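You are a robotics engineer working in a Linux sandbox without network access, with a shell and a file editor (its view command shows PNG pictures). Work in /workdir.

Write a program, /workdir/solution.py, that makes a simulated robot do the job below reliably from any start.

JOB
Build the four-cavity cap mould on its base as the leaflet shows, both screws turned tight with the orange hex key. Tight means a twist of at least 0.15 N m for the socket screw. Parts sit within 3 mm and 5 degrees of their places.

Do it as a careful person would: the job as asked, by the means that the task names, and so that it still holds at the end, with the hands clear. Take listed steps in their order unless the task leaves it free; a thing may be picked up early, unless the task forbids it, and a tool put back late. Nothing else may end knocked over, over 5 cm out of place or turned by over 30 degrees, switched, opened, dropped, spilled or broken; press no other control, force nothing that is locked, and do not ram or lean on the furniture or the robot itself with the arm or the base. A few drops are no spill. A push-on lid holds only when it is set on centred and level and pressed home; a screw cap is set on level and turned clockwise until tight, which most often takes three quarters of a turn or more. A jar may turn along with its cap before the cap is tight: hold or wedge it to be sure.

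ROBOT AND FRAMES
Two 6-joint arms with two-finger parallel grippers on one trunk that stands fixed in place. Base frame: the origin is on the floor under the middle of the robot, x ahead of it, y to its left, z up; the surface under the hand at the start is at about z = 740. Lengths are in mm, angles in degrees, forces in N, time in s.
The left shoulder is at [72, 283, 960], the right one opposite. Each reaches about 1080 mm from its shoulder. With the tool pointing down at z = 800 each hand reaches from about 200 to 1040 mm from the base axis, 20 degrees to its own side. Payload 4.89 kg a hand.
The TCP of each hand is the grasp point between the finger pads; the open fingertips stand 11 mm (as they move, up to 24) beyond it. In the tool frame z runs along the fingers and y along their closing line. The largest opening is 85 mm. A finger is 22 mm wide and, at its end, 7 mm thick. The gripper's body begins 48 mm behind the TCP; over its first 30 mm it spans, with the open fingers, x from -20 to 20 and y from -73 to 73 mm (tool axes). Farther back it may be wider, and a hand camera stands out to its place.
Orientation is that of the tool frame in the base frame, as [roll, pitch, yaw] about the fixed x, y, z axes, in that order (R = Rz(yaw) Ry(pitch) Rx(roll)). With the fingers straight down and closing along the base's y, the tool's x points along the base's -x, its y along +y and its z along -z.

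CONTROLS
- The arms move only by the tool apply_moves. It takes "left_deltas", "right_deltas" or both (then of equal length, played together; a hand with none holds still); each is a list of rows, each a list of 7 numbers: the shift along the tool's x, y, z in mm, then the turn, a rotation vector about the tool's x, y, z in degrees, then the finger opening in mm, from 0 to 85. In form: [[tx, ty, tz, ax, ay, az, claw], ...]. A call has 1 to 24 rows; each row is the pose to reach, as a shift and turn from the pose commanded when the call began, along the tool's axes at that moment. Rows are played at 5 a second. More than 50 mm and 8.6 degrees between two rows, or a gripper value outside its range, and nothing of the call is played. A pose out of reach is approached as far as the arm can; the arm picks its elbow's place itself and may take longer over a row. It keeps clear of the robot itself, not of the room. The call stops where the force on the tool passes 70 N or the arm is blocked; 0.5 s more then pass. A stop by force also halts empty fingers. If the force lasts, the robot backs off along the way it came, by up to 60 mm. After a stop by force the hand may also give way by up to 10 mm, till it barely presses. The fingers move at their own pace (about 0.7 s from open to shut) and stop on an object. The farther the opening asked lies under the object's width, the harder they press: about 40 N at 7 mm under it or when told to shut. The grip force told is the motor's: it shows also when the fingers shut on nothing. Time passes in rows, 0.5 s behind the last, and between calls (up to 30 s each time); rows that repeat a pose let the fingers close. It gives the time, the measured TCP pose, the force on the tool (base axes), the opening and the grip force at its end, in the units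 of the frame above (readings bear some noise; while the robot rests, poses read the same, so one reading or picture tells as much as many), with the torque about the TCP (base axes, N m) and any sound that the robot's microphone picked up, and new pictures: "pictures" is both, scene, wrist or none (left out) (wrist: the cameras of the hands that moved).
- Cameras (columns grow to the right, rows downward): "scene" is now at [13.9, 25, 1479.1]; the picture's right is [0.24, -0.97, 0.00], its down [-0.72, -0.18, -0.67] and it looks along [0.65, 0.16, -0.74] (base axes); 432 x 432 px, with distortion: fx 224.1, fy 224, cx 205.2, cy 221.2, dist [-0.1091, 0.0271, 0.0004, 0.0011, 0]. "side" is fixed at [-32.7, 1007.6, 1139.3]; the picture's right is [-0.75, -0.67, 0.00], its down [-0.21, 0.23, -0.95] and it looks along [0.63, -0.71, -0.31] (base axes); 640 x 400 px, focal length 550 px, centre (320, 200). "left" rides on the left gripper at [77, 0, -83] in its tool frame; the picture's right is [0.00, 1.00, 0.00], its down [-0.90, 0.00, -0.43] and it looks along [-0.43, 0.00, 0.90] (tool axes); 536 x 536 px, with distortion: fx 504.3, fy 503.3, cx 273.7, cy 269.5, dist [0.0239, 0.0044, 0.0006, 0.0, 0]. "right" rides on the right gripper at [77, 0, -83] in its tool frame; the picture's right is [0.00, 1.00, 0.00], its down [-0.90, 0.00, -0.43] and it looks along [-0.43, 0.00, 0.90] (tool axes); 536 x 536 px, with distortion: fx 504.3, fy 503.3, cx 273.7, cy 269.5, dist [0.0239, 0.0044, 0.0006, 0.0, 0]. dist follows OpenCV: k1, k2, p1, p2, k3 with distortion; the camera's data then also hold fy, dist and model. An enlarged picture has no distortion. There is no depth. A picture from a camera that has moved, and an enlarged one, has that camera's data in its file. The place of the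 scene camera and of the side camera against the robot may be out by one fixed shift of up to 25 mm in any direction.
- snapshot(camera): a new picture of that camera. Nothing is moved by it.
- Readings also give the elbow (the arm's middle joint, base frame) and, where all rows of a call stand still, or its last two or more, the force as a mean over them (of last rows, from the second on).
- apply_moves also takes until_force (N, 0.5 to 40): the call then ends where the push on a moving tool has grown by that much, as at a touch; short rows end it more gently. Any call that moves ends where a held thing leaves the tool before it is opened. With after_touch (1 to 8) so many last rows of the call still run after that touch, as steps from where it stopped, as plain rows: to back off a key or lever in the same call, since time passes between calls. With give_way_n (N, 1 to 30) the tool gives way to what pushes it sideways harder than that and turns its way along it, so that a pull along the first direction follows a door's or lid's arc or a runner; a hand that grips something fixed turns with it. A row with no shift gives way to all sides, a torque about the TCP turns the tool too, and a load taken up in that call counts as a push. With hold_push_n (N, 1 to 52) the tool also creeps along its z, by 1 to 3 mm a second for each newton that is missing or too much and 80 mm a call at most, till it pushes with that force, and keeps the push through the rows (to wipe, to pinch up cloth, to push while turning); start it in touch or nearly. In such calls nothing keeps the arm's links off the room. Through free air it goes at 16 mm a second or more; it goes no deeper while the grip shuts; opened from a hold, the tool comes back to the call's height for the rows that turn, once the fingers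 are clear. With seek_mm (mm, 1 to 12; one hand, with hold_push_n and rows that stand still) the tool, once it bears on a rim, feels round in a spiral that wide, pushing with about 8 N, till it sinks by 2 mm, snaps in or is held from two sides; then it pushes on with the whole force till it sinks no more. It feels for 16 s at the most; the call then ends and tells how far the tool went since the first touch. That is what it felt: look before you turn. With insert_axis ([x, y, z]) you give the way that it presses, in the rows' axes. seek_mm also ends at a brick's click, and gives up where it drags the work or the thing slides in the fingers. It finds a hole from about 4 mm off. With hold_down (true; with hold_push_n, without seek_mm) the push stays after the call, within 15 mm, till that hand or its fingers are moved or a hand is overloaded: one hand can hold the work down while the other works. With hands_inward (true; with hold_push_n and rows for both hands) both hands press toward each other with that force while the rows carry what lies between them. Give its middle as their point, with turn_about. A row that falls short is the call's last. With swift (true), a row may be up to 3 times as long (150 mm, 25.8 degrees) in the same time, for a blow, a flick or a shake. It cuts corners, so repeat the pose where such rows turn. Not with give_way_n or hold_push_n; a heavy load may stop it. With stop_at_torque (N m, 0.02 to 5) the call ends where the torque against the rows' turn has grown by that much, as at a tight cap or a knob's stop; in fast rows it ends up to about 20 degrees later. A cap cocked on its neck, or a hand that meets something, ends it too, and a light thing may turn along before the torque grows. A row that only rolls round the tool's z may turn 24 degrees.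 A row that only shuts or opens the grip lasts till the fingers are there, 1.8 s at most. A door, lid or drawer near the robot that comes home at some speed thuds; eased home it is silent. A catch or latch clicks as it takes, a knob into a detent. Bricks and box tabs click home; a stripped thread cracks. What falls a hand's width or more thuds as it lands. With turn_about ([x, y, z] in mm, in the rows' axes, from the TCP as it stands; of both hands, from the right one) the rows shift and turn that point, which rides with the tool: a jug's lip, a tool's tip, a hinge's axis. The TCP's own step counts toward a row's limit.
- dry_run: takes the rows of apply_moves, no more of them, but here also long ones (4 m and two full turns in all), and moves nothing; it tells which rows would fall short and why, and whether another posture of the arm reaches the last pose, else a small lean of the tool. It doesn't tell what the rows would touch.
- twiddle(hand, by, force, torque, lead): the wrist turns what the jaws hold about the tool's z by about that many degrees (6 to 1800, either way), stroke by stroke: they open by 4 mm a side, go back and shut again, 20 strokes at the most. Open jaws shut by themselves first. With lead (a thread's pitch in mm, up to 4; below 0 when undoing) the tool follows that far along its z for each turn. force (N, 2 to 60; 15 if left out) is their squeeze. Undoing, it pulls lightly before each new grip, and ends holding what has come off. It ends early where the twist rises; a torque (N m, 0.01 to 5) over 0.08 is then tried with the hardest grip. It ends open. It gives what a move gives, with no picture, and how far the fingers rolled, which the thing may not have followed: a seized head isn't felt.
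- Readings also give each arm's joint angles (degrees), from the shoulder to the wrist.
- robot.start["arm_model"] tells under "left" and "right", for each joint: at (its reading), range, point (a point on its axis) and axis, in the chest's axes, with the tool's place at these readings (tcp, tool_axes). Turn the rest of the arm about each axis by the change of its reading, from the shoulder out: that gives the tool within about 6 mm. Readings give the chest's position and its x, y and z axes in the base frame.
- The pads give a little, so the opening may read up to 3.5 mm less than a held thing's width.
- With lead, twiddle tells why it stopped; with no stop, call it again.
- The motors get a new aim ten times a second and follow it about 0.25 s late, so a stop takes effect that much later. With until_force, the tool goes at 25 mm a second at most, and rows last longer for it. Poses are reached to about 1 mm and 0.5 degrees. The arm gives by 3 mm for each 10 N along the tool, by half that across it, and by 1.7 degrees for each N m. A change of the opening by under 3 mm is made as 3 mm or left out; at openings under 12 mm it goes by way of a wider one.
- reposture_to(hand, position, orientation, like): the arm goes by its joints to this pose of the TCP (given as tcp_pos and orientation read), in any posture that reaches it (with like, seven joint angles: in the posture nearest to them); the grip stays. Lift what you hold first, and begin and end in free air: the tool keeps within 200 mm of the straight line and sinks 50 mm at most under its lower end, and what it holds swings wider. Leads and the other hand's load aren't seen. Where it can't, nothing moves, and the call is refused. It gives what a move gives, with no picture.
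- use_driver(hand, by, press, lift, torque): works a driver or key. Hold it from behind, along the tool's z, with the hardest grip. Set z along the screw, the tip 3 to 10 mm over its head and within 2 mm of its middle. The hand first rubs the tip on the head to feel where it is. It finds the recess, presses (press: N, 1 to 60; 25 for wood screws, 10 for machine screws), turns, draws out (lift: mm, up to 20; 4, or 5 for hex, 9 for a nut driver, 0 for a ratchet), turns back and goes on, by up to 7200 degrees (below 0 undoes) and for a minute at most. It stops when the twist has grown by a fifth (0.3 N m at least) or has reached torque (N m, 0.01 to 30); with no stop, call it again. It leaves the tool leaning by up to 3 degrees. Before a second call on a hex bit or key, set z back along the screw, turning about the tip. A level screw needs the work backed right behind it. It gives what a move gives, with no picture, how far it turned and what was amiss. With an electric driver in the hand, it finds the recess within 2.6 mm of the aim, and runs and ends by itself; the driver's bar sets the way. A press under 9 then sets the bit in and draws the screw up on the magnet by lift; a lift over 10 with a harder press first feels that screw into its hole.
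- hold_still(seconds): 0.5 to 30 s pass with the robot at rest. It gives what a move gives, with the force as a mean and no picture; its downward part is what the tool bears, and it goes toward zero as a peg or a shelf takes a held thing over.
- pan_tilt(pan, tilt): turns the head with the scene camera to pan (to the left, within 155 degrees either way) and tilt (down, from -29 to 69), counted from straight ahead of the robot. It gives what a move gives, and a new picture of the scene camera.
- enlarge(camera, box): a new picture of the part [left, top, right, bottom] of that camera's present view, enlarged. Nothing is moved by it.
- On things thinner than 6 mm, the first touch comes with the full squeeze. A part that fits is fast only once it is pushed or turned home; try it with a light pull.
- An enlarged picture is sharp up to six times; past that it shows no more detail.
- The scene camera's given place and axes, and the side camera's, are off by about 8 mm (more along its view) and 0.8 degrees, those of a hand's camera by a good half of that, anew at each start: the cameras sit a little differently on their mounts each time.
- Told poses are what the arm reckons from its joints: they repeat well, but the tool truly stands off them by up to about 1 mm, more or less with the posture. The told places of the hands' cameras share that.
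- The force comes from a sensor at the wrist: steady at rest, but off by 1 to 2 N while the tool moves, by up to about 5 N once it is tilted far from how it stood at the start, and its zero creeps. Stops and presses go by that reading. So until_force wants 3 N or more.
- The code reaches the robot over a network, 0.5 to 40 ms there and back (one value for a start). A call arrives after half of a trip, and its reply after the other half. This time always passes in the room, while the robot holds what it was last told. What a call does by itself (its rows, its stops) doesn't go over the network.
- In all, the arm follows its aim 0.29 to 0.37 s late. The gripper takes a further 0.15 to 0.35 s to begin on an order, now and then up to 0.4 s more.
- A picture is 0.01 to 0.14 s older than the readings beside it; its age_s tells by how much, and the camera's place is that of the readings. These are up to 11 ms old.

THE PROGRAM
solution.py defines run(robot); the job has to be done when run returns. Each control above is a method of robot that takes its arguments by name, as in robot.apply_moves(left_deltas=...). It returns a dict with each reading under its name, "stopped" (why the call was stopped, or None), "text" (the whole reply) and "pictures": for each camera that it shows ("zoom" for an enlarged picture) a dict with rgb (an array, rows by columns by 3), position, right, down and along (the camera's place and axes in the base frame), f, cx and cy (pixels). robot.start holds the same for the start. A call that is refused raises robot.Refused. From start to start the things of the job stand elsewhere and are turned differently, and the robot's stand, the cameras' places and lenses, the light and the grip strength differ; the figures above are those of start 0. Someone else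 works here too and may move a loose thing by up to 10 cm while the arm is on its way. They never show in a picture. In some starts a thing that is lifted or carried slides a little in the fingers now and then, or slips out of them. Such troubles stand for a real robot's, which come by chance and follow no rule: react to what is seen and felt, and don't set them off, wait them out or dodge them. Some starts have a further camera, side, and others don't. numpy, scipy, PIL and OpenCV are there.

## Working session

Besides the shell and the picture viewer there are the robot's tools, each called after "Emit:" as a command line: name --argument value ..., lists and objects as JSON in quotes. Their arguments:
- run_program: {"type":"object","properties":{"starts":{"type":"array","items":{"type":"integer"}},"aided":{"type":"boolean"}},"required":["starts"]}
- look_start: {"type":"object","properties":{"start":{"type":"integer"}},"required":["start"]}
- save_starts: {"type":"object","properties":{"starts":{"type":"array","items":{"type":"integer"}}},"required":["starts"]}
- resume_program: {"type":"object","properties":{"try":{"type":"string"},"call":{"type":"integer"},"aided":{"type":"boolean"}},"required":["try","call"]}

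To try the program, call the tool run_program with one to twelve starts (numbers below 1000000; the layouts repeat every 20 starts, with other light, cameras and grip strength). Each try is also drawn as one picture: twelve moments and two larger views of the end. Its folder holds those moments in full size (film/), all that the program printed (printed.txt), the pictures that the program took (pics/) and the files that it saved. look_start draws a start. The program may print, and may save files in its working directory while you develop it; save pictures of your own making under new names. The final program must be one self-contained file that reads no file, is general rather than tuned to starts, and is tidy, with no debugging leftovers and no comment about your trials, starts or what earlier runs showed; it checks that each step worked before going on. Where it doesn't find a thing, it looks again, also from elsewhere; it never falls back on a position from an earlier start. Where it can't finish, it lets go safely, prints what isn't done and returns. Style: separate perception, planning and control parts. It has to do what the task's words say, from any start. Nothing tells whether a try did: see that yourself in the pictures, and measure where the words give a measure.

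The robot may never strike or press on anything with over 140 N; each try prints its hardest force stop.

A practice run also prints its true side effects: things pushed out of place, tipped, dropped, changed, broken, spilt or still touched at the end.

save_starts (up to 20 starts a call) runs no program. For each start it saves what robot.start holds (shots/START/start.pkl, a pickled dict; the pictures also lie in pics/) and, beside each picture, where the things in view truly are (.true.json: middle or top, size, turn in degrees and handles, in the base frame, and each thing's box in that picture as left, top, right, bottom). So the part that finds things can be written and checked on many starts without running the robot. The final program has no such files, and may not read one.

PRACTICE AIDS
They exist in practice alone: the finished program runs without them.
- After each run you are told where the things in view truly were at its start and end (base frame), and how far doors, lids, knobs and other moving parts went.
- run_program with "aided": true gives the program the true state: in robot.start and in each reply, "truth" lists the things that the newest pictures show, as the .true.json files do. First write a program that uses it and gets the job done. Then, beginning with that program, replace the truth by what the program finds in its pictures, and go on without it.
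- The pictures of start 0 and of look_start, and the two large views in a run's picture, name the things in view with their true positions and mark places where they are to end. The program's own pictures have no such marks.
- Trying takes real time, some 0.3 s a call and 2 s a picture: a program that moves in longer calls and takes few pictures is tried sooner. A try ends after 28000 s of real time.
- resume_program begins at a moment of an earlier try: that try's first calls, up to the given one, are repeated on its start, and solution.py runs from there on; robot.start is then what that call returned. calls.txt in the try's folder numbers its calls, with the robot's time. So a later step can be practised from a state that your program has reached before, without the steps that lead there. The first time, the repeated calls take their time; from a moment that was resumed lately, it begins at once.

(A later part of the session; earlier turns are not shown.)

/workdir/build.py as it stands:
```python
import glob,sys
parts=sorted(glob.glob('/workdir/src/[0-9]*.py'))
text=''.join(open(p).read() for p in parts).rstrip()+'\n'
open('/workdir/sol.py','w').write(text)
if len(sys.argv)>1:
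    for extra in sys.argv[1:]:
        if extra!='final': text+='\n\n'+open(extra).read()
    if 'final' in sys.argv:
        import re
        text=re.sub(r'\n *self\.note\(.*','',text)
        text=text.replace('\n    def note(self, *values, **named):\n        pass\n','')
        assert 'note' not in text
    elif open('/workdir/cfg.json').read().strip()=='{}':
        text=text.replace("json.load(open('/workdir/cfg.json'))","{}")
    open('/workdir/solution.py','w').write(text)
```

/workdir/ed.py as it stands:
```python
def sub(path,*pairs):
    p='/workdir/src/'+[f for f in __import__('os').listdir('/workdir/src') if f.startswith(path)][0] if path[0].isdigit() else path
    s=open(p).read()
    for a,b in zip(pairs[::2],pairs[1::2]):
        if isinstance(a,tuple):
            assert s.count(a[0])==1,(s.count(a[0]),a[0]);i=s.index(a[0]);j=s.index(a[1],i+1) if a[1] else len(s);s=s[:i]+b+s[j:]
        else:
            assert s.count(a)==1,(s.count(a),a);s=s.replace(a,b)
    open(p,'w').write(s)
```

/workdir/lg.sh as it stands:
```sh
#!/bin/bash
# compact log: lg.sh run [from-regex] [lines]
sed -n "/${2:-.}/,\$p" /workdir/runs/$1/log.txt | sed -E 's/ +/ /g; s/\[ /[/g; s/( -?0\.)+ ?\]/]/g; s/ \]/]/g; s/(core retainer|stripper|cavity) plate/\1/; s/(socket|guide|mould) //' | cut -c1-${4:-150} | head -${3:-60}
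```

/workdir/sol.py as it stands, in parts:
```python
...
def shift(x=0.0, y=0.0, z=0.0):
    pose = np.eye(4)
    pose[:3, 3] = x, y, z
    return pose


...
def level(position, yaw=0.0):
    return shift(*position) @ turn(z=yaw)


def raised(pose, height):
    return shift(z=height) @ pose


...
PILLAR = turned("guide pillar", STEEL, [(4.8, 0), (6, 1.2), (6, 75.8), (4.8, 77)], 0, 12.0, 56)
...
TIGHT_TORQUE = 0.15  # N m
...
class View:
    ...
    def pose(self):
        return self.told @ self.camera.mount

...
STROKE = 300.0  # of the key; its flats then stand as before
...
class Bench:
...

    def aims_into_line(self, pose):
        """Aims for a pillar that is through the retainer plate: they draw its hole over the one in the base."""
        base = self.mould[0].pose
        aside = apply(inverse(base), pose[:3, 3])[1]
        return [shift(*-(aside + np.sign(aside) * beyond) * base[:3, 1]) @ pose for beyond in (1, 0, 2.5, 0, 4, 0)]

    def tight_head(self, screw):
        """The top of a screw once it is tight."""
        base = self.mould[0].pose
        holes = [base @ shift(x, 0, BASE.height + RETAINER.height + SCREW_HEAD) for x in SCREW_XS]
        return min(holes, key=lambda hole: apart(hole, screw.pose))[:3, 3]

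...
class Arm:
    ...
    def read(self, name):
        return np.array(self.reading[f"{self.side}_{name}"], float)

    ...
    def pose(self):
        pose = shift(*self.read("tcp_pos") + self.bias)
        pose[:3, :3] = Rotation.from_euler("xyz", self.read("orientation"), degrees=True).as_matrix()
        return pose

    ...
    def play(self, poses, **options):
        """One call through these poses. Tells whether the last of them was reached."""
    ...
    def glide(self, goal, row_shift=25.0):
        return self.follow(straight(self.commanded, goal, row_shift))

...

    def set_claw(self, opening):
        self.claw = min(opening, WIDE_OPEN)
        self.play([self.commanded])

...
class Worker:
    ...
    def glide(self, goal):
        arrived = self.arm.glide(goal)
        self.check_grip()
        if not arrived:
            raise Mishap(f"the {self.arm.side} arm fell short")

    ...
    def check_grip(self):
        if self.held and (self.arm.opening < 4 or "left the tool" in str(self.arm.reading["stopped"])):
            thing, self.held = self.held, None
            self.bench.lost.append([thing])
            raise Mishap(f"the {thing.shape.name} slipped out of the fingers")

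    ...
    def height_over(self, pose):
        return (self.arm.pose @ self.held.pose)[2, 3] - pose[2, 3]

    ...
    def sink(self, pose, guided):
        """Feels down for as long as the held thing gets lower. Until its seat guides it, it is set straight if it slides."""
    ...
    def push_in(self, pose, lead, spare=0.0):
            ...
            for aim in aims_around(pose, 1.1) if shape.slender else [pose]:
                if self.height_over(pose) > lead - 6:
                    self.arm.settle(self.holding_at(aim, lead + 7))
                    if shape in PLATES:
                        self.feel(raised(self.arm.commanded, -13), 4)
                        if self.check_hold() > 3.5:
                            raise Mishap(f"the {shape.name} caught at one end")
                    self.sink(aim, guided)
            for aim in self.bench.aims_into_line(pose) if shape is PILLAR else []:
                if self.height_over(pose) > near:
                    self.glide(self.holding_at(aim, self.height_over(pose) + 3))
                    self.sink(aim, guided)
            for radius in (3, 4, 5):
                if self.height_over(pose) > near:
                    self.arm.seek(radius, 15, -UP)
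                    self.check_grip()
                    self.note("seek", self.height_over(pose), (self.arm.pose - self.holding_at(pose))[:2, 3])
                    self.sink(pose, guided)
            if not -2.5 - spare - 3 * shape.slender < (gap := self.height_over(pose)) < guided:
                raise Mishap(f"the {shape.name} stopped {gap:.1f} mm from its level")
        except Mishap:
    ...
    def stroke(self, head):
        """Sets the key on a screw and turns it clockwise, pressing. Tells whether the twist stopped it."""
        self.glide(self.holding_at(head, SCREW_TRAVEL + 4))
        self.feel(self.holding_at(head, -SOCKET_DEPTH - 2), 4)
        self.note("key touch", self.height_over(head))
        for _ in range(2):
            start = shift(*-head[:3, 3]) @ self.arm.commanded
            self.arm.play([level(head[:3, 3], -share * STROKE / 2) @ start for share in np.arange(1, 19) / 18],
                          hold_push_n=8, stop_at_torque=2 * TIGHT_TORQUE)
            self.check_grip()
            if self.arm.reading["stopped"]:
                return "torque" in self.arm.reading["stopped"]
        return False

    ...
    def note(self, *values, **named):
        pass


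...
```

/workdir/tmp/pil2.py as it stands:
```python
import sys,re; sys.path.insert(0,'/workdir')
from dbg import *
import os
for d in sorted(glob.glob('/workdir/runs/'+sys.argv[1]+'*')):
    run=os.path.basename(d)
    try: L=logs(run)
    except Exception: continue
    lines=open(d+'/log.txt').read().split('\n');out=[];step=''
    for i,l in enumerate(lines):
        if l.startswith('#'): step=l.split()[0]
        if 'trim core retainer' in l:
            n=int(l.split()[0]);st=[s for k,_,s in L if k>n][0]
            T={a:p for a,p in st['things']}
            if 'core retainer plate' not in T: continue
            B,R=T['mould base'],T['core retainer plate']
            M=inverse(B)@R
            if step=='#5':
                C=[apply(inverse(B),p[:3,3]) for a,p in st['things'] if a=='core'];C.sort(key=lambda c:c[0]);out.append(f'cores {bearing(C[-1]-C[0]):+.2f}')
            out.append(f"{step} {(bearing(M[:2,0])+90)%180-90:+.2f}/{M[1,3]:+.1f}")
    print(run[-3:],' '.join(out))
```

Emit:
run_program --starts '[112,113,114,115,116,117,118,119,121,122,124,130]'

```text
start 112: the program ran to its end; ended at 1208 s after 729 calls; force stops 0; side effects: none; picture: runs/040_start112/film.png
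truly, at the start (base frame, mm): mould base middle [343.0, 121.0, 752.0], turned 34.0 degrees; core retainer plate middle [268.0, 528.0, 746.0], turned -72.0 degrees; stripper plate middle [398.0, 423.0, 746.0], turned -88.0 degrees; cavity plate middle [539.0, 506.0, 753.0], turned -95.0 degrees; core middle [538.0, 130.0, 764.0], turned 132.0 degrees; stripper ring middle [392.0, -316.0, 746.0], turned -126.0 degrees; core middle [252.0, -140.0, 764.0], turned 122.0 degrees; stripper ring middle [317.0, -379.0, 746.0], turned 124.0 degrees; core middle [279.0, -258.0, 764.0], turned 108.0 degrees; stripper ring middle [596.0, -384.0, 746.0], turned 65.0 degrees; core middle [310.0, -102.0, 764.0], turned 70.0 degrees; stripper ring middle [353.0, -217.0, 746.0], turned 106.0 degrees; guide pillar middle [515.0, -120.0, 783.0], turned -90.0 degrees; guide bush middle [432.0, -255.0, 756.0], turned -36.0 degrees; guide pillar middle [515.0, -160.0, 783.0], turned -90.0 degrees; guide bush middle [551.0, -50.0, 756.0], turned -148.0 degrees
truly, at the end (base frame, mm): mould base middle [343.0, 121.0, 752.0], turned 35.0 degrees; core retainer plate middle [343.0, 121.0, 771.0], turned -145.0 degrees; stripper plate middle [343.0, 121.0, 783.0], turned -145.0 degrees; cavity plate middle [344.0, 121.0, 802.0], turned -145.0 degrees; core middle [360.0, 133.0, 783.0], turned -179.0 degrees; stripper ring middle [326.0, 109.0, 791.0], turned -33.0 degrees; core middle [326.0, 109.0, 783.0], turned -143.0 degrees; stripper ring middle [360.0, 133.0, 791.0], turned 171.0 degrees; core middle [395.0, 157.0, 783.0], turned -141.0 degrees; stripper ring middle [395.0, 157.0, 791.0], turned 101.0 degrees; core middle [291.0, 85.0, 783.0], turned 162.0 degrees; stripper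 ring middle [292.0, 85.0, 791.0], turned -160.0 degrees; guide pillar middle [247.0, 55.0, 784.0], turned -11.0 degrees; guide bush middle [439.0, 188.0, 809.0], turned 75.0 degrees; guide pillar middle [439.0, 188.0, 783.0], turned -145.0 degrees; guide bush middle [248.0, 54.0, 809.0], turned -65.0 degrees
D19; The mould is built. | seeks 0 | real 2113 s

start 113: the program ran to its end; ended at 1459 s after 859 calls; force stops 0; side effects: none; picture: runs/040_start113/film.png
truly, at the start (base frame, mm): mould base middle [587.0, 210.0, 752.0], turned -88.0 degrees; core retainer plate middle [430.0, 444.0, 746.0], turned -106.0 degrees; stripper plate middle [583.0, 545.0, 746.0], turned 76.0 degrees; cavity plate middle [723.0, 456.0, 753.0], turned -84.0 degrees; core middle [590.0, -183.0, 764.0], turned -2.0 degrees; stripper ring middle [516.0, -140.0, 746.0], turned -102.0 degrees; core middle [422.0, -122.0, 764.0], turned -119.0 degrees; stripper ring middle [395.0, -61.0, 746.0], turned 57.0 degrees; core middle [331.0, 42.0, 764.0], turned -170.0 degrees; stripper ring middle [375.0, -202.0, 746.0], turned 113.0 degrees; core middle [474.0, -7.0, 764.0], turned 96.0 degrees; stripper ring middle [435.0, -312.0, 746.0], turned 17.0 degrees; guide pillar middle [676.0, -24.0, 783.0], turned -94.0 degrees; guide bush middle [385.0, 128.0, 756.0], turned -135.0 degrees; guide pillar middle [673.0, -64.0, 783.0], turned -94.0 degrees; guide bush middle [777.0, -58.0, 756.0], turned -73.0 degrees
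truly, at the end (base frame, mm): mould base middle [587.0, 210.0, 752.0], turned -88.0 degrees; core retainer plate middle [587.0, 211.0, 771.0], turned -87.0 degrees; stripper plate middle [587.0, 210.0, 783.0], turned 93.0 degrees; cavity plate middle [588.0, 211.0, 802.0], turned -87.0 degrees; core middle [584.0, 273.0, 783.0], turned -15.0 degrees; stripper ring middle [588.0, 190.0, 791.0], turned -143.0 degrees; core middle [586.0, 232.0, 783.0], turned -162.0 degrees; stripper ring middle [591.0, 148.0, 791.0], turned 15.0 degrees; core middle [588.0, 189.0, 783.0], turned 147.0 degrees; stripper ring middle [586.0, 232.0, 791.0], turned 73.0 degrees; core middle [590.0, 148.0, 783.0], turned 38.0 degrees; stripper ring middle [584.0, 273.0, 791.0], turned -12.0 degrees; guide pillar middle [581.0, 327.0, 784.0], turned 14.0 degrees; guide bush middle [593.0, 94.0, 809.0], turned 153.0 degrees; guide pillar middle [593.0, 94.0, 784.0], turned -87.0 degrees; guide bush middle [581.0, 327.0, 809.0], turned -130.0 degrees
socket screw is not where it was; D8; The mould is built. | seeks 1 | real 2469 s

start 114: the program ran to its end; ended at 1483 s after 899 calls; force stops 0; side effects: none; picture: runs/040_start114/film.png
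truly, at the start (base frame, mm): mould base middle [430.0, 153.0, 752.0], turned -84.0 degrees; core retainer plate middle [271.0, 373.0, 746.0], turned -74.0 degrees; stripper plate middle [466.0, 483.0, 746.0], turned -82.0 degrees; cavity plate middle [570.0, 419.0, 753.0], turned -93.0 degrees; core middle [588.0, 222.0, 764.0], turned -131.0 degrees; stripper ring middle [368.0, -60.0, 746.0], turned 92.0 degrees; core middle [587.0, -57.0, 764.0], turned 43.0 degrees; stripper ring middle [435.0, -296.0, 746.0], turned 8.0 degrees; core middle [235.0, 124.0, 764.0], turned 166.0 degrees; stripper ring middle [256.0, -277.0, 746.0], turned -78.0 degrees; core middle [372.0, -259.0, 764.0], turned 163.0 degrees; stripper ring middle [595.0, 72.0, 746.0], turned -111.0 degrees; guide pillar middle [508.0, -63.0, 783.0], turned -88.0 degrees; guide bush middle [255.0, 49.0, 756.0], turned -158.0 degrees; guide pillar middle [510.0, -103.0, 783.0], turned -88.0 degrees; guide bush middle [281.0, -218.0, 756.0], turned -3.0 degrees
truly, at the end (base frame, mm): mould base middle [430.0, 153.0, 752.0], turned -84.0 degrees; core retainer plate middle [430.0, 153.0, 771.0], turned -83.0 degrees; stripper plate middle [430.0, 152.0, 783.0], turned -83.0 degrees; cavity plate middle [431.0, 152.0, 802.0], turned -83.0 degrees; core middle [432.0, 132.0, 783.0], turned 145.0 degrees; stripper ring middle [433.0, 132.0, 791.0], turned 80.0 degrees; core middle [428.0, 173.0, 783.0], turned -10.0 degrees; stripper ring middle [428.0, 173.0, 791.0], turned 119.0 degrees; core middle [437.0, 90.0, 783.0], turned 113.0 degrees; stripper ring middle [423.0, 215.0, 791.0], turned -36.0 degrees; core middle [422.0, 215.0, 783.0], turned 140.0 degrees; stripper ring middle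 [438.0, 90.0, 791.0], turned 168.0 degrees; guide pillar middle [444.0, 36.0, 784.0], turned -139.0 degrees; guide bush middle [444.0, 36.0, 809.0], turned 148.0 degrees; guide pillar middle [416.0, 269.0, 784.0], turned -93.0 degrees; guide bush middle [417.0, 268.0, 809.0], turned -27.0 degrees
key has slid in fingers; key has slid in fingers; guide pillar slipped out of fingers; left arm has no clear way; D22; The mould is built. | seeks 1 | real 2548 s

start 115: the program ran to its end; ended at 1485 s after 845 calls; force stops 0; side effects: none; picture: runs/040_start115/film.png
truly, at the start (base frame, mm): mould base middle [354.0, 194.0, 752.0], turned -16.0 degrees; core retainer plate middle [270.0, 503.0, 746.0], turned -91.0 degrees; stripper plate middle [402.0, 493.0, 746.0], turned -86.0 degrees; cavity plate middle [517.0, 507.0, 753.0], turned -99.0 degrees; core middle [595.0, 70.0, 764.0], turned -37.0 degrees; stripper ring middle [440.0, -354.0, 746.0], turned -86.0 degrees; core middle [572.0, 256.0, 764.0], turned 5.0 degrees; stripper ring middle [289.0, -319.0, 746.0], turned 177.0 degrees; core middle [430.0, -179.0, 764.0], turned -33.0 degrees; stripper ring middle [271.0, -50.0, 746.0], turned -56.0 degrees; core middle [444.0, -59.0, 764.0], turned 87.0 degrees; stripper ring middle [610.0, -224.0, 746.0], turned 151.0 degrees; guide pillar middle [523.0, -67.0, 783.0], turned -95.0 degrees; guide bush middle [434.0, 58.0, 756.0], turned -45.0 degrees; guide pillar middle [520.0, -107.0, 783.0], turned -95.0 degrees; guide bush middle [335.0, 30.0, 756.0], turned -43.0 degrees
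truly, at the end (base frame, mm): mould base middle [354.0, 194.0, 752.0], turned -16.0 degrees; core retainer plate middle [354.0, 194.0, 771.0], turned 164.0 degrees; stripper plate middle [353.0, 194.0, 783.0], turned 165.0 degrees; cavity plate middle [354.0, 194.0, 802.0], turned 165.0 degrees; core middle [374.0, 189.0, 783.0], turned -39.0 degrees; stripper ring middle [414.0, 178.0, 791.0], turned -30.0 degrees; core middle [414.0, 177.0, 783.0], turned -11.0 degrees; stripper ring middle [334.0, 200.0, 791.0], turned 161.0 degrees; core middle [293.0, 211.0, 783.0], turned -4.0 degrees; stripper ring middle [293.0, 211.0, 791.0], turned -30.0 degrees; core middle [333.0, 200.0, 783.0], turned 101.0 degrees; stripper ring middle [374.0, 188.0, 791.0], turned 166.0 degrees; guide pillar middle [241.0, 226.0, 784.0], turned -72.0 degrees; guide bush middle [241.0, 225.0, 809.0], turned -29.0 degrees; guide pillar middle [467.0, 163.0, 784.0], turned -4.0 degrees; guide bush middle [467.0, 164.0, 809.0], turned 95.0 degrees
guide bush slipped out of fingers; D21; The mould is built. | seeks 4 | real 2601 s

start 116: the program ran to its end; ended at 1618 s after 940 calls; force stops 0; side effects: none; picture: runs/040_start116/film.png
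truly, at the start (base frame, mm): mould base middle [530.0, 200.0, 752.0], turned -90.0 degrees; core retainer plate middle [371.0, 430.0, 746.0], turned -72.0 degrees; stripper plate middle [571.0, 525.0, 746.0], turned -94.0 degrees; cavity plate middle [684.0, 588.0, 753.0], turned 87.0 degrees; core middle [367.0, -40.0, 764.0], turned -111.0 degrees; stripper ring middle [666.0, 284.0, 746.0], turned 74.0 degrees; core middle [363.0, 245.0, 764.0], turned 161.0 degrees; stripper ring middle [337.0, 99.0, 746.0], turned 19.0 degrees; core middle [392.0, 26.0, 764.0], turned -97.0 degrees; stripper ring middle [396.0, 173.0, 746.0], turned 42.0 degrees; core middle [329.0, -109.0, 764.0], turned 88.0 degrees; stripper ring middle [343.0, -226.0, 746.0], turned -64.0 degrees; guide pillar middle [663.0, -84.0, 783.0], turned -124.0 degrees; guide bush middle [642.0, 51.0, 756.0], turned -94.0 degrees; guide pillar middle [641.0, -118.0, 783.0], turned -124.0 degrees; guide bush middle [642.0, 129.0, 756.0], turned -5.0 degrees
truly, at the end (base frame, mm): mould base middle [530.0, 200.0, 752.0], turned -90.0 degrees; core retainer plate middle [530.0, 200.0, 771.0], turned -89.0 degrees; stripper plate middle [530.0, 199.0, 783.0], turned -89.0 degrees; cavity plate middle [530.0, 199.0, 802.0], turned 91.0 degrees; core middle [529.0, 221.0, 783.0], turned -156.0 degrees; stripper ring middle [530.0, 220.0, 791.0], turned -14.0 degrees; core middle [530.0, 137.0, 783.0], turned -172.0 degrees; stripper ring middle [530.0, 178.0, 791.0], turned -43.0 degrees; core middle [530.0, 179.0, 783.0], turned -157.0 degrees; stripper ring middle [531.0, 136.0, 791.0], turned -33.0 degrees; core middle [529.0, 263.0, 783.0], turned -138.0 degrees; stripper ring middle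 [529.0, 262.0, 791.0], turned -93.0 degrees; guide pillar middle [528.0, 317.0, 784.0], turned -168.0 degrees; guide bush middle [528.0, 316.0, 809.0], turned 11.0 degrees; guide pillar middle [531.0, 83.0, 784.0], turned -78.0 degrees; guide bush middle [532.0, 82.0, 809.0], turned -100.0 degrees
core is not where it was; key has slid in fingers; D19; The mould is built. | seeks 5 | real 2825 s

start 117: the program ran to its end; ended at 1310 s after 766 calls; force stops 0; side effects: none; picture: runs/040_start117/film.png
truly, at the start (base frame, mm): mould base middle [550.0, 332.0, 752.0], turned 2.0 degrees; core retainer plate middle [376.0, 570.0, 746.0], turned -83.0 degrees; stripper plate middle [497.0, 568.0, 746.0], turned -91.0 degrees; cavity plate middle [712.0, 599.0, 753.0], turned -166.0 degrees; core middle [349.0, 292.0, 764.0], turned -118.0 degrees; stripper ring middle [352.0, 223.0, 746.0], turned -83.0 degrees; core middle [587.0, 209.0, 764.0], turned -99.0 degrees; stripper ring middle [544.0, -259.0, 746.0], turned 172.0 degrees; core middle [708.0, 174.0, 764.0], turned -53.0 degrees; stripper ring middle [426.0, 187.0, 746.0], turned 100.0 degrees; core middle [659.0, -225.0, 764.0], turned -129.0 degrees; stripper ring middle [350.0, 112.0, 746.0], turned 62.0 degrees; guide pillar middle [620.0, 35.0, 783.0], turned -93.0 degrees; guide bush middle [354.0, -183.0, 756.0], turned 35.0 degrees; guide pillar middle [618.0, -5.0, 783.0], turned -93.0 degrees; guide bush middle [283.0, 147.0, 756.0], turned 21.0 degrees
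truly, at the end (base frame, mm): mould base middle [550.0, 332.0, 752.0], turned 2.0 degrees; core retainer plate middle [550.0, 332.0, 771.0], turned -178.0 degrees; stripper plate middle [550.0, 332.0, 783.0], turned -177.0 degrees; cavity plate middle [551.0, 332.0, 802.0], turned -177.0 degrees; core middle [529.0, 331.0, 783.0], turned -116.0 degrees; stripper ring middle [530.0, 331.0, 791.0], turned -67.0 degrees; core middle [487.0, 330.0, 783.0], turned -80.0 degrees; stripper ring middle [614.0, 335.0, 791.0], turned -139.0 degrees; core middle [571.0, 333.0, 783.0], turned -35.0 degrees; stripper ring middle [488.0, 329.0, 791.0], turned 116.0 degrees; core middle [613.0, 335.0, 783.0], turned -112.0 degrees; stripper ring middle [572.0, 333.0, 791.0], turned 95.0 degrees; guide pillar middle [668.0, 337.0, 784.0], turned -54.0 degrees; guide bush middle [668.0, 337.0, 809.0], turned -59.0 degrees; guide pillar middle [434.0, 327.0, 784.0], turned 13.0 degrees; guide bush middle [434.0, 327.0, 809.0], turned 53.0 degrees
D9; guide bush is not where it was; The mould is built. | seeks 3 | real 2329 s

start 118: the program ran to its end; ended at 1517 s after 887 calls; force stops 0; side effects: none; picture: runs/040_start118/film.png
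truly, at the start (base frame, mm): mould base middle [361.0, 285.0, 752.0], turned 1.0 degrees; core retainer plate middle [294.0, 544.0, 746.0], turned -94.0 degrees; stripper plate middle [390.0, 506.0, 746.0], turned -90.0 degrees; cavity plate middle [585.0, 602.0, 753.0], turned -16.0 degrees; core middle [261.0, -84.0, 764.0], turned -103.0 degrees; stripper ring middle [668.0, 29.0, 746.0], turned 121.0 degrees; core middle [705.0, -72.0, 764.0], turned -101.0 degrees; stripper ring middle [445.0, 162.0, 746.0], turned 122.0 degrees; core middle [361.0, 96.0, 764.0], turned 125.0 degrees; stripper ring middle [416.0, -18.0, 746.0], turned 91.0 degrees; core middle [211.0, 10.0, 764.0], turned 138.0 degrees; stripper ring middle [425.0, 69.0, 746.0], turned -158.0 degrees; guide pillar middle [518.0, -5.0, 783.0], turned -91.0 degrees; guide bush middle [399.0, -145.0, 756.0], turned -62.0 degrees; guide pillar middle [517.0, -45.0, 783.0], turned -91.0 degrees; guide bush middle [262.0, 89.0, 756.0], turned 54.0 degrees
truly, at the end (base frame, mm): mould base middle [361.0, 285.0, 752.0], turned 1.0 degrees; core retainer plate middle [360.0, 285.0, 771.0], turned -178.0 degrees; stripper plate middle [361.0, 285.0, 783.0], turned -178.0 degrees; cavity plate middle [361.0, 285.0, 802.0], turned -178.0 degrees; core middle [382.0, 286.0, 783.0], turned -57.0 degrees; stripper ring middle [424.0, 287.0, 791.0], turned -145.0 degrees; core middle [424.0, 287.0, 783.0], turned -68.0 degrees; stripper ring middle [298.0, 283.0, 791.0], turned 137.0 degrees; core middle [298.0, 283.0, 783.0], turned 156.0 degrees; stripper ring middle [382.0, 286.0, 791.0], turned 122.0 degrees; core middle [340.0, 285.0, 783.0], turned 139.0 degrees; stripper ring middle [340.0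, 284.0, 791.0], turned -128.0 degrees; guide pillar middle [244.0, 282.0, 783.0], turned -55.0 degrees; guide bush middle [478.0, 288.0, 809.0], turned -13.0 degrees; guide pillar middle [478.0, 288.0, 784.0], turned 13.0 degrees; guide bush middle [244.0, 282.0, 809.0], turned 100.0 degrees
right arm has no clear way; right arm has no clear way; right arm has no clear way; hand cannot bring socket screw to its place; cavity plate is not where it was; D21; The mould is built. | seeks 1 | real 2507 s

start 119: the program ran to its end; ended at 1531 s after 880 calls; force stops 0; side effects: none; picture: runs/040_start119/film.png
truly, at the start (base frame, mm): mould base middle [566.0, 296.0, 752.0], turned -176.0 degrees; core retainer plate middle [453.0, 571.0, 746.0], turned 90.0 degrees; stripper plate middle [552.0, 548.0, 746.0], turned -83.0 degrees; cavity plate middle [755.0, 538.0, 753.0], turned 42.0 degrees; core middle [574.0, 77.0, 764.0], turned 163.0 degrees; stripper ring middle [600.0, -133.0, 746.0], turned -179.0 degrees; core middle [686.0, 164.0, 764.0], turned -126.0 degrees; stripper ring middle [446.0, 129.0, 746.0], turned -55.0 degrees; core middle [524.0, -31.0, 764.0], turned -32.0 degrees; stripper ring middle [392.0, -244.0, 746.0], turned -159.0 degrees; core middle [467.0, 64.0, 764.0], turned -141.0 degrees; stripper ring middle [383.0, 122.0, 746.0], turned -175.0 degrees; guide pillar middle [673.0, -3.0, 783.0], turned -90.0 degrees; guide bush middle [413.0, 68.0, 756.0], turned -99.0 degrees; guide pillar middle [673.0, -43.0, 783.0], turned -90.0 degrees; guide bush middle [392.0, 188.0, 756.0], turned -128.0 degrees
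truly, at the end (base frame, mm): mould base middle [566.0, 295.0, 752.0], turned -176.0 degrees; core retainer plate middle [566.0, 295.0, 771.0], turned 5.0 degrees; stripper plate middle [567.0, 295.0, 783.0], turned -175.0 degrees; cavity plate middle [567.0, 296.0, 802.0], turned 4.0 degrees; core middle [545.0, 294.0, 783.0], turned -180.0 degrees; stripper ring middle [588.0, 297.0, 791.0], turned -160.0 degrees; core middle [504.0, 290.0, 783.0], turned -104.0 degrees; stripper ring middle [504.0, 291.0, 791.0], turned -67.0 degrees; core middle [629.0, 300.0, 783.0], turned 3.0 degrees; stripper ring middle [630.0, 300.0, 791.0], turned -95.0 degrees; core middle [587.0, 297.0, 783.0], turned -107.0 degrees; stripper ring middle [546.0, 294.0, 791.0], turned -109.0 degrees; guide pillar middle [683.0, 305.0, 784.0], turned 38.0 degrees; guide bush middle [684.0, 305.0, 809.0], turned -64.0 degrees; guide pillar middle [450.0, 286.0, 784.0], turned 16.0 degrees; guide bush middle [450.0, 286.0, 809.0], turned -140.0 degrees
core is not where it was; D12; guide pillar is not seen in its place; The mould is built. | seeks 8 | real 2686 s

start 121: the program ran to its end; ended at 1386 s after 768 calls; force stops 0; side effects: none; picture: runs/040_start121/film.png
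truly, at the start (base frame, mm): mould base middle [453.0, 212.0, 752.0], turned -90.0 degrees; core retainer plate middle [269.0, 523.0, 746.0], turned 97.0 degrees; stripper plate middle [394.0, 550.0, 746.0], turned -88.0 degrees; cavity plate middle [629.0, 508.0, 753.0], turned -165.0 degrees; core middle [293.0, 287.0, 764.0], turned 48.0 degrees; stripper ring middle [566.0, 224.0, 746.0], turned -103.0 degrees; core middle [306.0, -164.0, 764.0], turned -10.0 degrees; stripper ring middle [267.0, 177.0, 746.0], turned 39.0 degrees; core middle [374.0, 29.0, 764.0], turned 84.0 degrees; stripper ring middle [337.0, 98.0, 746.0], turned -6.0 degrees; core middle [588.0, -155.0, 764.0], turned 157.0 degrees; stripper ring middle [428.0, -66.0, 746.0], turned -27.0 degrees; guide pillar middle [516.0, -31.0, 783.0], turned -93.0 degrees; guide bush middle [272.0, -116.0, 756.0], turned 71.0 degrees; guide pillar middle [514.0, -71.0, 783.0], turned -93.0 degrees; guide bush middle [227.0, -194.0, 756.0], turned 86.0 degrees
truly, at the end (base frame, mm): mould base middle [453.0, 212.0, 752.0], turned -90.0 degrees; core retainer plate middle [453.0, 211.0, 771.0], turned 90.0 degrees; stripper plate middle [453.0, 212.0, 783.0], turned -90.0 degrees; cavity plate middle [453.0, 211.0, 802.0], turned 90.0 degrees; core middle [453.0, 149.0, 783.0], turned 46.0 degrees; stripper ring middle [454.0, 148.0, 791.0], turned 165.0 degrees; core middle [453.0, 275.0, 783.0], turned -40.0 degrees; stripper ring middle [453.0, 232.0, 791.0], turned -18.0 degrees; core middle [453.0, 191.0, 783.0], turned 128.0 degrees; stripper ring middle [453.0, 190.0, 791.0], turned -67.0 degrees; core middle [453.0, 233.0, 783.0], turned -114.0 degrees; stripper ring middle [453.0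, 275.0, 791.0], turned 95.0 degrees; guide pillar middle [453.0, 94.0, 784.0], turned -146.0 degrees; guide bush middle [453.0, 328.0, 809.0], turned -152.0 degrees; guide pillar middle [453.0, 328.0, 784.0], turned -79.0 degrees; guide bush middle [453.0, 94.0, 809.0], turned 176.0 degrees
D12; The mould is built. | seeks 7 | real 2418 s

start 122: the program ran to its end; ended at 1302 s after 802 calls; force stops 0; side effects: none; picture: runs/040_start122/film.png
truly, at the start (base frame, mm): mould base middle [381.0, 87.0, 752.0], turned -31.0 degrees; core retainer plate middle [285.0, 435.0, 746.0], turned -94.0 degrees; stripper plate middle [446.0, 429.0, 746.0], turned 89.0 degrees; cavity plate middle [576.0, 420.0, 753.0], turned -85.0 degrees; core middle [374.0, -102.0, 764.0], turned -10.0 degrees; stripper ring middle [196.0, -125.0, 746.0], turned -6.0 degrees; core middle [446.0, -158.0, 764.0], turned -162.0 degrees; stripper ring middle [315.0, -104.0, 746.0], turned 85.0 degrees; core middle [469.0, -347.0, 764.0], turned 74.0 degrees; stripper ring middle [254.0, -253.0, 746.0], turned 24.0 degrees; core middle [382.0, -256.0, 764.0], turned -125.0 degrees; stripper ring middle [589.0, -25.0, 746.0], turned -165.0 degrees; guide pillar middle [526.0, -96.0, 783.0], turned -94.0 degrees; guide bush middle [274.0, -191.0, 756.0], turned 20.0 degrees; guide pillar middle [523.0, -136.0, 783.0], turned -94.0 degrees; guide bush middle [654.0, -160.0, 756.0], turned -85.0 degrees
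truly, at the end (base frame, mm): mould base middle [381.0, 87.0, 752.0], turned -31.0 degrees; core retainer plate middle [381.0, 87.0, 771.0], turned 149.0 degrees; stripper plate middle [381.0, 87.0, 783.0], turned -31.0 degrees; cavity plate middle [381.0, 86.0, 802.0], turned 149.0 degrees; core middle [435.0, 54.0, 783.0], turned 4.0 degrees; stripper ring middle [363.0, 97.0, 791.0], turned 134.0 degrees; core middle [399.0, 76.0, 783.0], turned -160.0 degrees; stripper ring middle [327.0, 119.0, 791.0], turned 101.0 degrees; core middle [327.0, 119.0, 783.0], turned 6.0 degrees; stripper ring middle [435.0, 54.0, 791.0], turned 69.0 degrees; core middle [363.0, 98.0, 783.0], turned -96.0 degrees; stripper ring middle [399.0, 76.0, 791.0], turned -166.0 degrees; guide pillar middle [281.0, 147.0, 784.0], turned -91.0 degrees; guide bush middle [281.0, 147.0, 809.0], turned 41.0 degrees; guide pillar middle [481.0, 27.0, 784.0], turned -31.0 degrees; guide bush middle [482.0, 26.0, 809.0], turned -85.0 degrees
key's tip was not made out; key has slid in fingers; key has slid in fingers; D22; The mould is built. | seeks 0 | real 2303 s

start 124: the program ran to its end; ended at 1490 s after 855 calls; force stops 0; side effects: none; picture: runs/040_start124/film.png
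truly, at the start (base frame, mm): mould base middle [510.0, 128.0, 752.0], turned -89.0 degrees; core retainer plate middle [306.0, 473.0, 746.0], turned -93.0 degrees; stripper plate middle [414.0, 448.0, 746.0], turned -84.0 degrees; cavity plate middle [555.0, 490.0, 753.0], turned 97.0 degrees; core middle [335.0, 105.0, 764.0], turned 37.0 degrees; stripper ring middle [427.0, -374.0, 746.0], turned -99.0 degrees; core middle [403.0, 25.0, 764.0], turned 160.0 degrees; stripper ring middle [374.0, -202.0, 746.0], turned -146.0 degrees; core middle [238.0, 102.0, 764.0], turned -8.0 degrees; stripper ring middle [586.0, -179.0, 746.0], turned -12.0 degrees; core middle [289.0, -14.0, 764.0], turned -178.0 degrees; stripper ring middle [309.0, -389.0, 746.0], turned -170.0 degrees; guide pillar middle [497.0, -145.0, 783.0], turned -86.0 degrees; guide bush middle [417.0, -120.0, 756.0], turned 116.0 degrees; guide pillar middle [500.0, -185.0, 783.0], turned -86.0 degrees; guide bush middle [305.0, -244.0, 756.0], turned -1.0 degrees
truly, at the end (base frame, mm): mould base middle [510.0, 128.0, 752.0], turned -89.0 degrees; core retainer plate middle [511.0, 128.0, 771.0], turned 91.0 degrees; stripper plate middle [511.0, 128.0, 783.0], turned -89.0 degrees; cavity plate middle [511.0, 128.0, 802.0], turned 91.0 degrees; core middle [511.0, 107.0, 783.0], turned -22.0 degrees; stripper ring middle [510.0, 150.0, 791.0], turned 9.0 degrees; core middle [512.0, 65.0, 783.0], turned 101.0 degrees; stripper ring middle [511.0, 107.0, 791.0], turned -174.0 degrees; core middle [509.0, 191.0, 783.0], turned -67.0 degrees; stripper ring middle [512.0, 65.0, 791.0], turned -83.0 degrees; core middle [510.0, 149.0, 783.0], turned -72.0 degrees; stripper ring middle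 [510.0, 191.0, 791.0], turned -64.0 degrees; guide pillar middle [513.0, 11.0, 784.0], turned -123.0 degrees; guide bush middle [513.0, 12.0, 809.0], turned 73.0 degrees; guide pillar middle [508.0, 245.0, 784.0], turned -89.0 degrees; guide bush middle [509.0, 245.0, 809.0], turned 2.0 degrees
guide pillar does not go home; D20; The mould is built. | seeks 7 | real 2585 s

start 130: the program ran to its end; ended at 1451 s after 871 calls; force stops 0; side effects: none; picture: runs/040_start130/film.png
truly, at the start (base frame, mm): mould base middle [489.0, 202.0, 752.0], turned 119.0 degrees; core retainer plate middle [270.0, 485.0, 746.0], turned -95.0 degrees; stripper plate middle [393.0, 559.0, 746.0], turned -82.0 degrees; cavity plate middle [590.0, 604.0, 753.0], turned 135.0 degrees; core middle [364.0, -9.0, 764.0], turned -89.0 degrees; stripper ring middle [268.0, 125.0, 746.0], turned -9.0 degrees; core middle [220.0, -119.0, 764.0], turned 109.0 degrees; stripper ring middle [251.0, 29.0, 746.0], turned -85.0 degrees; core middle [310.0, -85.0, 764.0], turned 87.0 degrees; stripper ring middle [389.0, -93.0, 746.0], turned 50.0 degrees; core middle [250.0, -181.0, 764.0], turned -127.0 degrees; stripper ring middle [329.0, 110.0, 746.0], turned 115.0 degrees; guide pillar middle [532.0, -12.0, 783.0], turned -97.0 degrees; guide bush middle [307.0, 190.0, 756.0], turned 75.0 degrees; guide pillar middle [527.0, -52.0, 783.0], turned -97.0 degrees; guide bush middle [308.0, 280.0, 756.0], turned 87.0 degrees
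truly, at the end (base frame, mm): mould base middle [488.0, 202.0, 752.0], turned 119.0 degrees; core retainer plate middle [488.0, 202.0, 771.0], turned 119.0 degrees; stripper plate middle [488.0, 202.0, 783.0], turned -61.0 degrees; cavity plate middle [488.0, 202.0, 802.0], turned 119.0 degrees; core middle [519.0, 147.0, 783.0], turned -105.0 degrees; stripper ring middle [498.0, 184.0, 791.0], turned -41.0 degrees; core middle [478.0, 220.0, 783.0], turned -117.0 degrees; stripper ring middle [478.0, 220.0, 791.0], turned -115.0 degrees; core middle [498.0, 184.0, 783.0], turned 70.0 degrees; core middle [457.0, 257.0, 783.0], turned -128.0 degrees; stripper ring middle [519.0, 147.0, 791.0], turned 83.0 degrees; guide pillar middle [431.0, 304.0, 784.0], turned -117.0 degrees; guide bush middle [431.0, 305.0, 809.0], turned 31.0 degrees; guide pillar middle [545.0, 100.0, 784.0], turned -50.0 degrees; guide bush middle [545.0, 100.0, 809.0], turned 26.0 degrees; sprue bush middle [487.0, 202.0, 816.0], turned -75.0 degrees
key has slid in fingers; stripper ring slipped out of fingers; stripper ring slipped out of fingers; D18; The mould is built. | seeks 1 | real 2462 s
```

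```bash
cd /workdir; python3 tmp/pil2.py 040 | sed -E 's/#[6789] [^ ]+ //g'; for d in runs/040*; do echo -n "$(basename $d | cut -c10-): "; awk '/^#/{s=$1} / touch | seek | press /{ if ($2!="key" && ($2!="touch" || $3>1.5 || $3<-1.5 || s=="#11" || s=="#12") && ($2!="press" || $3>1 || $3<-2)) {if (s!=p) printf "%s ", s; p=s; printf "%s%.1f ", $2=="touch"?"":substr($2,1,1), $3=="seek"?$4:$3}}' $d/log.txt; echo; done
```

```text
112 cores -0.21 #5 +0.84/+0.0 #11 +0.21/-0.3 #12 +0.14/-0.1
113 cores -0.25 #5 +0.47/+0.5 #11 +0.40/+0.2 #12 +0.43/+0.3
114 cores +0.16 #5 +0.42/-0.5 #11 +0.49/-0.4 #12 +0.45/-0.5
115 cores -0.02 #5 +0.68/-0.9 #11 +0.64/-0.1 #12 +0.50/+0.2
116 cores -0.03 #5 +0.75/-0.1 #11 +0.56/-0.5 #12 +0.62/+0.1
117 cores -0.28 #5 +0.49/-0.3 #11 +0.63/+0.2 #12 +0.64/+0.1
118 cores -0.34 #5 +0.67/-0.5 #11 +0.53/+0.2 #12 +0.52/+0.0
119 cores -0.04 #5 +0.80/-0.4 #11 +0.66/+0.1 #12 +0.62/+0.1 #12 +0.59/+0.1
121 cores -0.27 #5 +0.58/+0.1 #11 +0.79/-0.0 #12 +0.71/-0.0
122 cores -0.04 #5 +0.55/+0.4 #11 -0.29/-0.3 #12 -0.21/-0.3
124 cores -0.10 #5 +0.49/-0.3 #11 +0.56/-0.5 #12 +0.34/-1.0 #12 +0.16/-1.2
130 cores +0.10 #5 +0.62/+0.4 #11 +0.60/-0.1 #12 +0.51/-0.0
112: #2 4.8 #11 0.2 #12 -0.3 #19 -2.1 #20 -1.6 
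113: #10 29.0 29.0 #11 -0.1 #12 18.4 18.3 18.6 18.5 18.6 18.5 18.9 18.8 18.5 18.4 19.3 18.7 18.5 s-0.1 -0.1 #18 6.0 
114: #1 5.4 #11 -0.2 #12 18.5 18.5 18.8 18.5 18.8 18.7 18.9 18.9 18.7 18.5 21.9 19.1 19.0 s-0.3 -0.3 #13 19.3 #17 -2.7 p-2.3 #18 7.1 #20 -2.0 
115: #11 19.2 19.0 19.1 19.0 19.1 19.0 19.2 19.1 19.1 19.0 19.4 19.1 19.2 19.1 s16.9 17.2 s14.3 14.4 s-5.0 -5.1 #12 20.1 19.6 18.6 18.4 18.9 18.9 19.0 19.0 18.9 18.8 20.1 19.3 19.2 18.9 18.8 s0.1 0.1 #13 1.6 #14 2.0 2.0 p1.1 #15 1.9 1.8 #16 -1.7 #19 -1.6 
116: #11 20.0 20.0 19.7 19.5 19.3 19.2 19.6 19.3 19.1 19.1 19.9 19.5 19.4 19.3 s17.5 17.5 s12.7 -2.2 #12 20.2 20.2 19.1 19.0 18.9 18.8 19.2 19.0 18.9 18.8 19.8 19.0 18.7 s0.2 0.1 #13 29.1 22.8 21.0 20.6 s14.6 13.7 17.4 19.3 s-0.8 #20 -1.5 
117: #11 19.1 16.6 11.4 0.6 #12 19.1 19.0 19.1 19.1 18.9 18.8 19.2 19.1 19.0 18.8 19.3 18.9 19.0 18.9 s16.9 17.0 s13.0 7.8 7.7 s2.0 1.9 
118: #1 5.3 #11 19.1 19.0 19.1 19.1 19.0 18.9 19.1 19.1 19.4 19.2 19.9 19.4 19.2 19.2 19.0 s0.3 0.3 #12 17.1 -0.1 #20 -1.6 
119: #1 6.2 5.9 s0.5 #11 20.3 20.3 19.3 19.3 19.2 19.1 19.5 19.4 19.3 19.1 19.9 19.6 19.2 19.1 s17.1 17.2 s15.0 14.3 13.4 13.0 s-3.4 -3.4 #12 19.9 19.9 18.9 18.7 19.0 19.0 19.0 18.9 19.1 19.0 19.4 19.1 19.0 18.9 s17.1 17.6 s16.4 16.5 s14.0 1.5 18.6 18.5 18.7 18.6 18.9 18.8 18.8 18.7 18.6 18.5 19.1 18.9 18.8 18.6 s-0.2 -0.2 
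121: #3 5.5 #11 19.1 18.9 19.2 19.1 19.0 18.8 19.2 19.2 18.8 18.7 19.6 18.9 18.7 s17.4 17.4 s15.3 15.3 s13.9 13.7 p16.8 p-0.1 #12 19.7 19.7 19.1 18.7 18.8 18.7 19.1 19.0 18.9 18.8 20.3 18.9 18.9 19.1 19.0 s17.3 17.4 s15.8 15.6 s12.9 -1.9 
122: #2 5.6 #5 31.4 #11 -0.1 #12 -0.0 #20 -2.2 
124: #11 0.1 #12 19.3 19.2 19.3 19.2 19.5 19.3 19.7 19.4 19.6 19.1 19.7 19.3 19.4 19.2 s17.1 16.9 s14.0 13.9 s11.8 11.6 p18.4 p18.8 19.8 19.8 19.0 18.9 19.1 18.9 19.4 19.2 18.8 18.7 19.6 19.2 19.1 19.0 s16.8 16.7 s13.4 6.7 6.6 s-4.3 -4.3 #17 -1.9 p-2.0 
130: #11 19.1 19.1 18.9 18.9 18.9 18.9 19.2 19.1 19.1 18.9 20.4 19.3 19.3 19.2 19.1 s0.3 0.3 #12 18.9 17.8 9.3 3.0 
```

```bash
cd /workdir && grep -E "^#1[123]" runs/040_start121/log.txt runs/040_start119/log.txt | cut -c1-90; python3 - <<'E'
from ed import *
sub('40',('    def aims_into_line','    def tight_head'),'')
sub('60',('            for aim in self.bench.aims_into_line(pose)','            for radius in (3, 4, 5)'),'''            for force in (15, 22, 30) if shape is PILLAR else ():
                if near < self.height_over(pose) < guided:
                    self.arm.twist(pose[:3, 3], 20 * np.sin(np.radians(np.arange(20, 361, 20))), hold_push_n=force)
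                    self.note("twist", self.height_over(pose), self.arm.read("force"), self.arm.read("wrist_torque"))
                    self.check_grip()
                    self.glide(raised(self.arm.commanded, force / 3))
                    self.sink(pose, guided)
''',
'''            start = shift(*-head[:3, 3]) @ self.arm.commanded
            self.arm.play([level(head[:3, 3], -share * STROKE / 2) @ start for share in np.arange(1, 19) / 18],
                          hold_push_n=8, stop_at_torque=2 * TIGHT_TORQUE)
''','''            self.arm.twist(head[:3, 3], np.linspace(0, -STROKE / 2, 19)[1:], hold_push_n=8, stop_at_torque=2 * TIGHT_TORQUE)
''')
sub('50','''    def set_claw''','''    def twist(self, centre, angles, **options):
        """Turns through these angles about the upright through a point."""
        self.play([level(centre, angle) @ shift(*-centre) @ self.commanded for angle in angles], **options)

    def set_claw''')
sub('60','''                    self.glide(raised(self.arm.commanded, force / 3))
''','')
E
```

```text
runs/040_start121/log.txt:#11 fit the guide pillar call 383 t 737.0 left
runs/040_start121/log.txt:#12 fit the guide pillar call 432 t 853.8 left
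runs/040_start121/log.txt:#12 fit the guide pillar call 478 t 920.2 left
runs/040_start121/log.txt:#13 fit the stripper plate call 524 t 1029.8 left
runs/040_start119/log.txt:#11 fit the guide pillar call 405 t 769.5 left
runs/040_start119/log.txt:#12 fit the guide pillar call 452 t 869.9 left
runs/040_start119/log.txt:#12 fit the guide pillar call 500 t 939.4 left
runs/040_start119/log.txt:#12 fit the guide pillar call 640 t 1182.7 left
runs/040_start119/log.txt:#13 fit the stripper plate call 640 t 1182.7 left
```

```bash
cd /workdir && echo '{"resume":"040_start121","step":11,"call":383,"until":13}' > cfg.json; python3 build.py dev.py && python3 -c "import solution"
```

```text
(no output)
```

Emit:
resume_program --try "040_start121" --call 383

```text
start 121: the program ran to its end; ended at 1110 s after 203 calls; force stops 0; side effects: none; picture: runs/041_start121/film.png
truly, at the start (base frame, mm): mould base middle [453.0, 212.0, 752.0], turned -90.0 degrees; core retainer plate middle [269.0, 523.0, 746.0], turned 97.0 degrees; stripper plate middle [394.0, 550.0, 746.0], turned -88.0 degrees; cavity plate middle [629.0, 508.0, 753.0], turned -165.0 degrees; core middle [293.0, 287.0, 764.0], turned 48.0 degrees; stripper ring middle [566.0, 224.0, 746.0], turned -103.0 degrees; core middle [306.0, -164.0, 764.0], turned -10.0 degrees; stripper ring middle [267.0, 177.0, 746.0], turned 39.0 degrees; core middle [374.0, 29.0, 764.0], turned 84.0 degrees; stripper ring middle [337.0, 98.0, 746.0], turned -6.0 degrees; core middle [588.0, -155.0, 764.0], turned 157.0 degrees; stripper ring middle [428.0, -66.0, 746.0], turned -27.0 degrees; guide pillar middle [516.0, -31.0, 783.0], turned -93.0 degrees; guide bush middle [272.0, -116.0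, 756.0], turned 71.0 degrees; guide pillar middle [514.0, -71.0, 783.0], turned -93.0 degrees; guide bush middle [227.0, -194.0, 756.0], turned 86.0 degrees
truly, at the end (base frame, mm): mould base middle [453.0, 212.0, 752.0], turned -90.0 degrees; core retainer plate middle [453.0, 211.0, 771.0], turned 90.0 degrees; stripper plate middle [394.0, 550.0, 746.0], turned -88.0 degrees; cavity plate middle [629.0, 508.0, 753.0], turned -165.0 degrees; core middle [453.0, 149.0, 783.0], turned 47.0 degrees; stripper ring middle [566.0, 224.0, 746.0], turned -103.0 degrees; core middle [453.0, 274.0, 783.0], turned -41.0 degrees; stripper ring middle [267.0, 177.0, 746.0], turned 39.0 degrees; core middle [453.0, 190.0, 783.0], turned 128.0 degrees; stripper ring middle [337.0, 98.0, 746.0], turned -6.0 degrees; core middle [453.0, 232.0, 783.0], turned -114.0 degrees; stripper ring middle [428.0, -66.0, 746.0], turned -27.0 degrees; guide pillar middle [533.0, 106.0, 760.0], turned 21.0 degrees; guide bush middle [272.0, -116.0, 756.0], turned 71.0 degrees; guide pillar middle [453.0, 328.0, 784.0], turned -79.0 degrees; guide bush middle [227.0, -194.0, 756.0], turned 86.0 degrees
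left arm fell short; guide pillar is not seen in its place; left arm fell short; left arm fell short; The mould is built. | seeks 3 | real 588 s
```

```bash
cd /workdir; r=$(ls runs | tail -1); ./lg.sh $r . 100 | grep -E "^#|touch|twist|seek|press|retainer|again"
```

```text
#11 fit the pillar call 385 t 737.0 left
 396 trim core retainer 0.76/127 [-0.35 0.03]
 402 touch 19.51 [-0.4 -1. 0.8] [0.16 0.07]
 403 touch 19.41 [-0.5 -0.8 0.8] [0.26 0.07]
 404 twist 17.51 [-1.1 0.3 13.6] [0.12 -0.07]
 405 touch 17.51 [-0.5 -1.3 1.4] [0.76 0.37]
 406 twist 5.51 [-3.4 -2.8 16.6] [-0.02 -0.14 -0.09]
 407 touch 4.21 [-0.7 -0.5 -1.4] [0.56 -0.03]
 408 touch 4.11 [-0.6 -0.3 0.2] [0.56 0.27]
 409 twist -17.49 [-2.6 0.6 22.3] [0.02 -0.21 -0.06]
 410 touch -19.39 [-2. -1.4 24.7] [0.66 0.57]
the left arm fell short; trying again
#11 fit the pillar call 411 t 782.3 left
 414 trim core retainer 0.76/127 [0.04 0.21 0. 0. 0. 0.02]
 420 touch 16.60 [0. -1. 0.8] [0.68 -0.17]
 421 touch 16.60 [-0.1 -1. 0.7] [0.78 -0.17]
 422 twist 16.53 [1.3 -0.9 12.6] [0.13 -0.16 -0.07]
 423 touch 16.74 [0.7 -1.2 0.4] [1.18 -0.37]
 424 twist 16.45 [-0.4 -1.5 17.8] [0.07 -0.1 -0.07]
 425 touch 16.53 [-0.5 -0.8 0.7] [2.18 -0.87]
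 426 twist 6.27 [-3. -1.9 26.4] [-0.05 0.05 -0.09]
 427 touch -0.35 [0.4 -0.8 1.] [2.08 -0.97]
the pillar is not seen in its place; trying again
 507 trim core retainer 0.79/92 [0.38 0.01]
 513 touch 18.58 [-0.2 -0.3 0.6] [0.28 0.1]
 514 touch 18.58 [0.1 -0.5 1.] [0.18 0.1]
 515 twist 8.58 [-3.7 -0.6 10.8] [0.1 -0.13 -0.03]
 516 touch 7.98 [-1. -0.3 -0.4] [0.28 -0.3]
 517 touch 7.88 [-1.4 -0.1 0.4] [0.48 -0.1]
 518 twist -5.12 [-5.5 0. 18.4] [0.06 -0.17 -0.07]
 519 touch -5.22 [-1.8 -0.3 0.6] [0.58 -0.5]
#11 fit the pillar call 522 t 964.3 left
#12 fit the pillar call 522 t 964.3 left
 533 trim core retainer 0.78/99 [1.25 -0.21 0. 0. 0. 0.05]
 539 touch 19.04 [-0.6 -0.8 0.6] [-0.04 -0.23]
 540 touch 18.94 [-0.6 -1. 0.9] [0.06 -0.23]
 541 twist 10.94 [-1.7 -0.9 11.2] [0.09 0.04 -0.02]
 542 touch 9.94 [0.1 -1.1 -1.7] [0.36 -0.53]
 543 touch 9.84 [0. -0.8] [0.36 -0.23]
 544 twist -5.36 [-3.3 0.7 18.4] [0.11 0.09 -0.04]
 545 touch -6.66 [-3.4 -0.4 22.9] [-0.24 -0.23]
the left arm fell short; trying again
#12 fit the pillar call 546 t 1003.1 left
 549 trim core retainer 0.79/92 [0. 0.06 0. 0. 0. -0.01]
 555 touch 23.38 [-0.9 -0.5 0.7] [-0.26 0.1]
 556 touch 23.38 [-1.1 -0.6 0.8] [-0.16 0.1]
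 557 twist 22.91 [0.6 0.8 12.2] [0.16 -0.23 -0.04]
 558 touch 23.03 [-0.7 -0.8 0.9] [1.74 -0.5]
 559 twist 21.14 [-1.6 -0.5 19.5] [0.03 0. -0.05]
 560 touch 20.86 [-0.3 -0.7 1.2] [1.14 -0.9]
 561 twist 7.72 [-2.7 -0.4 25.4] [0.18 0.05 -0.06]
 562 touch 8.12 [-0.5 -1.4 2.] [1.74 -1.9]
 563 seek 7.89 [4.64 -2.1]
 564 touch 7.99 [-1.1 -0.5 0.7] [4.64 -2.3]
 565 seek 7.92 [4.94 -2.2]
 566 touch 7.91 [-0.4 -1. 1.4] [5.04 -2.3]
 567 seek 7.91 [7.34 2.6]
 568 touch 7.94 [-0.9 -1.2 1.3] [7.64 2.8]
the left arm fell short; trying again
```

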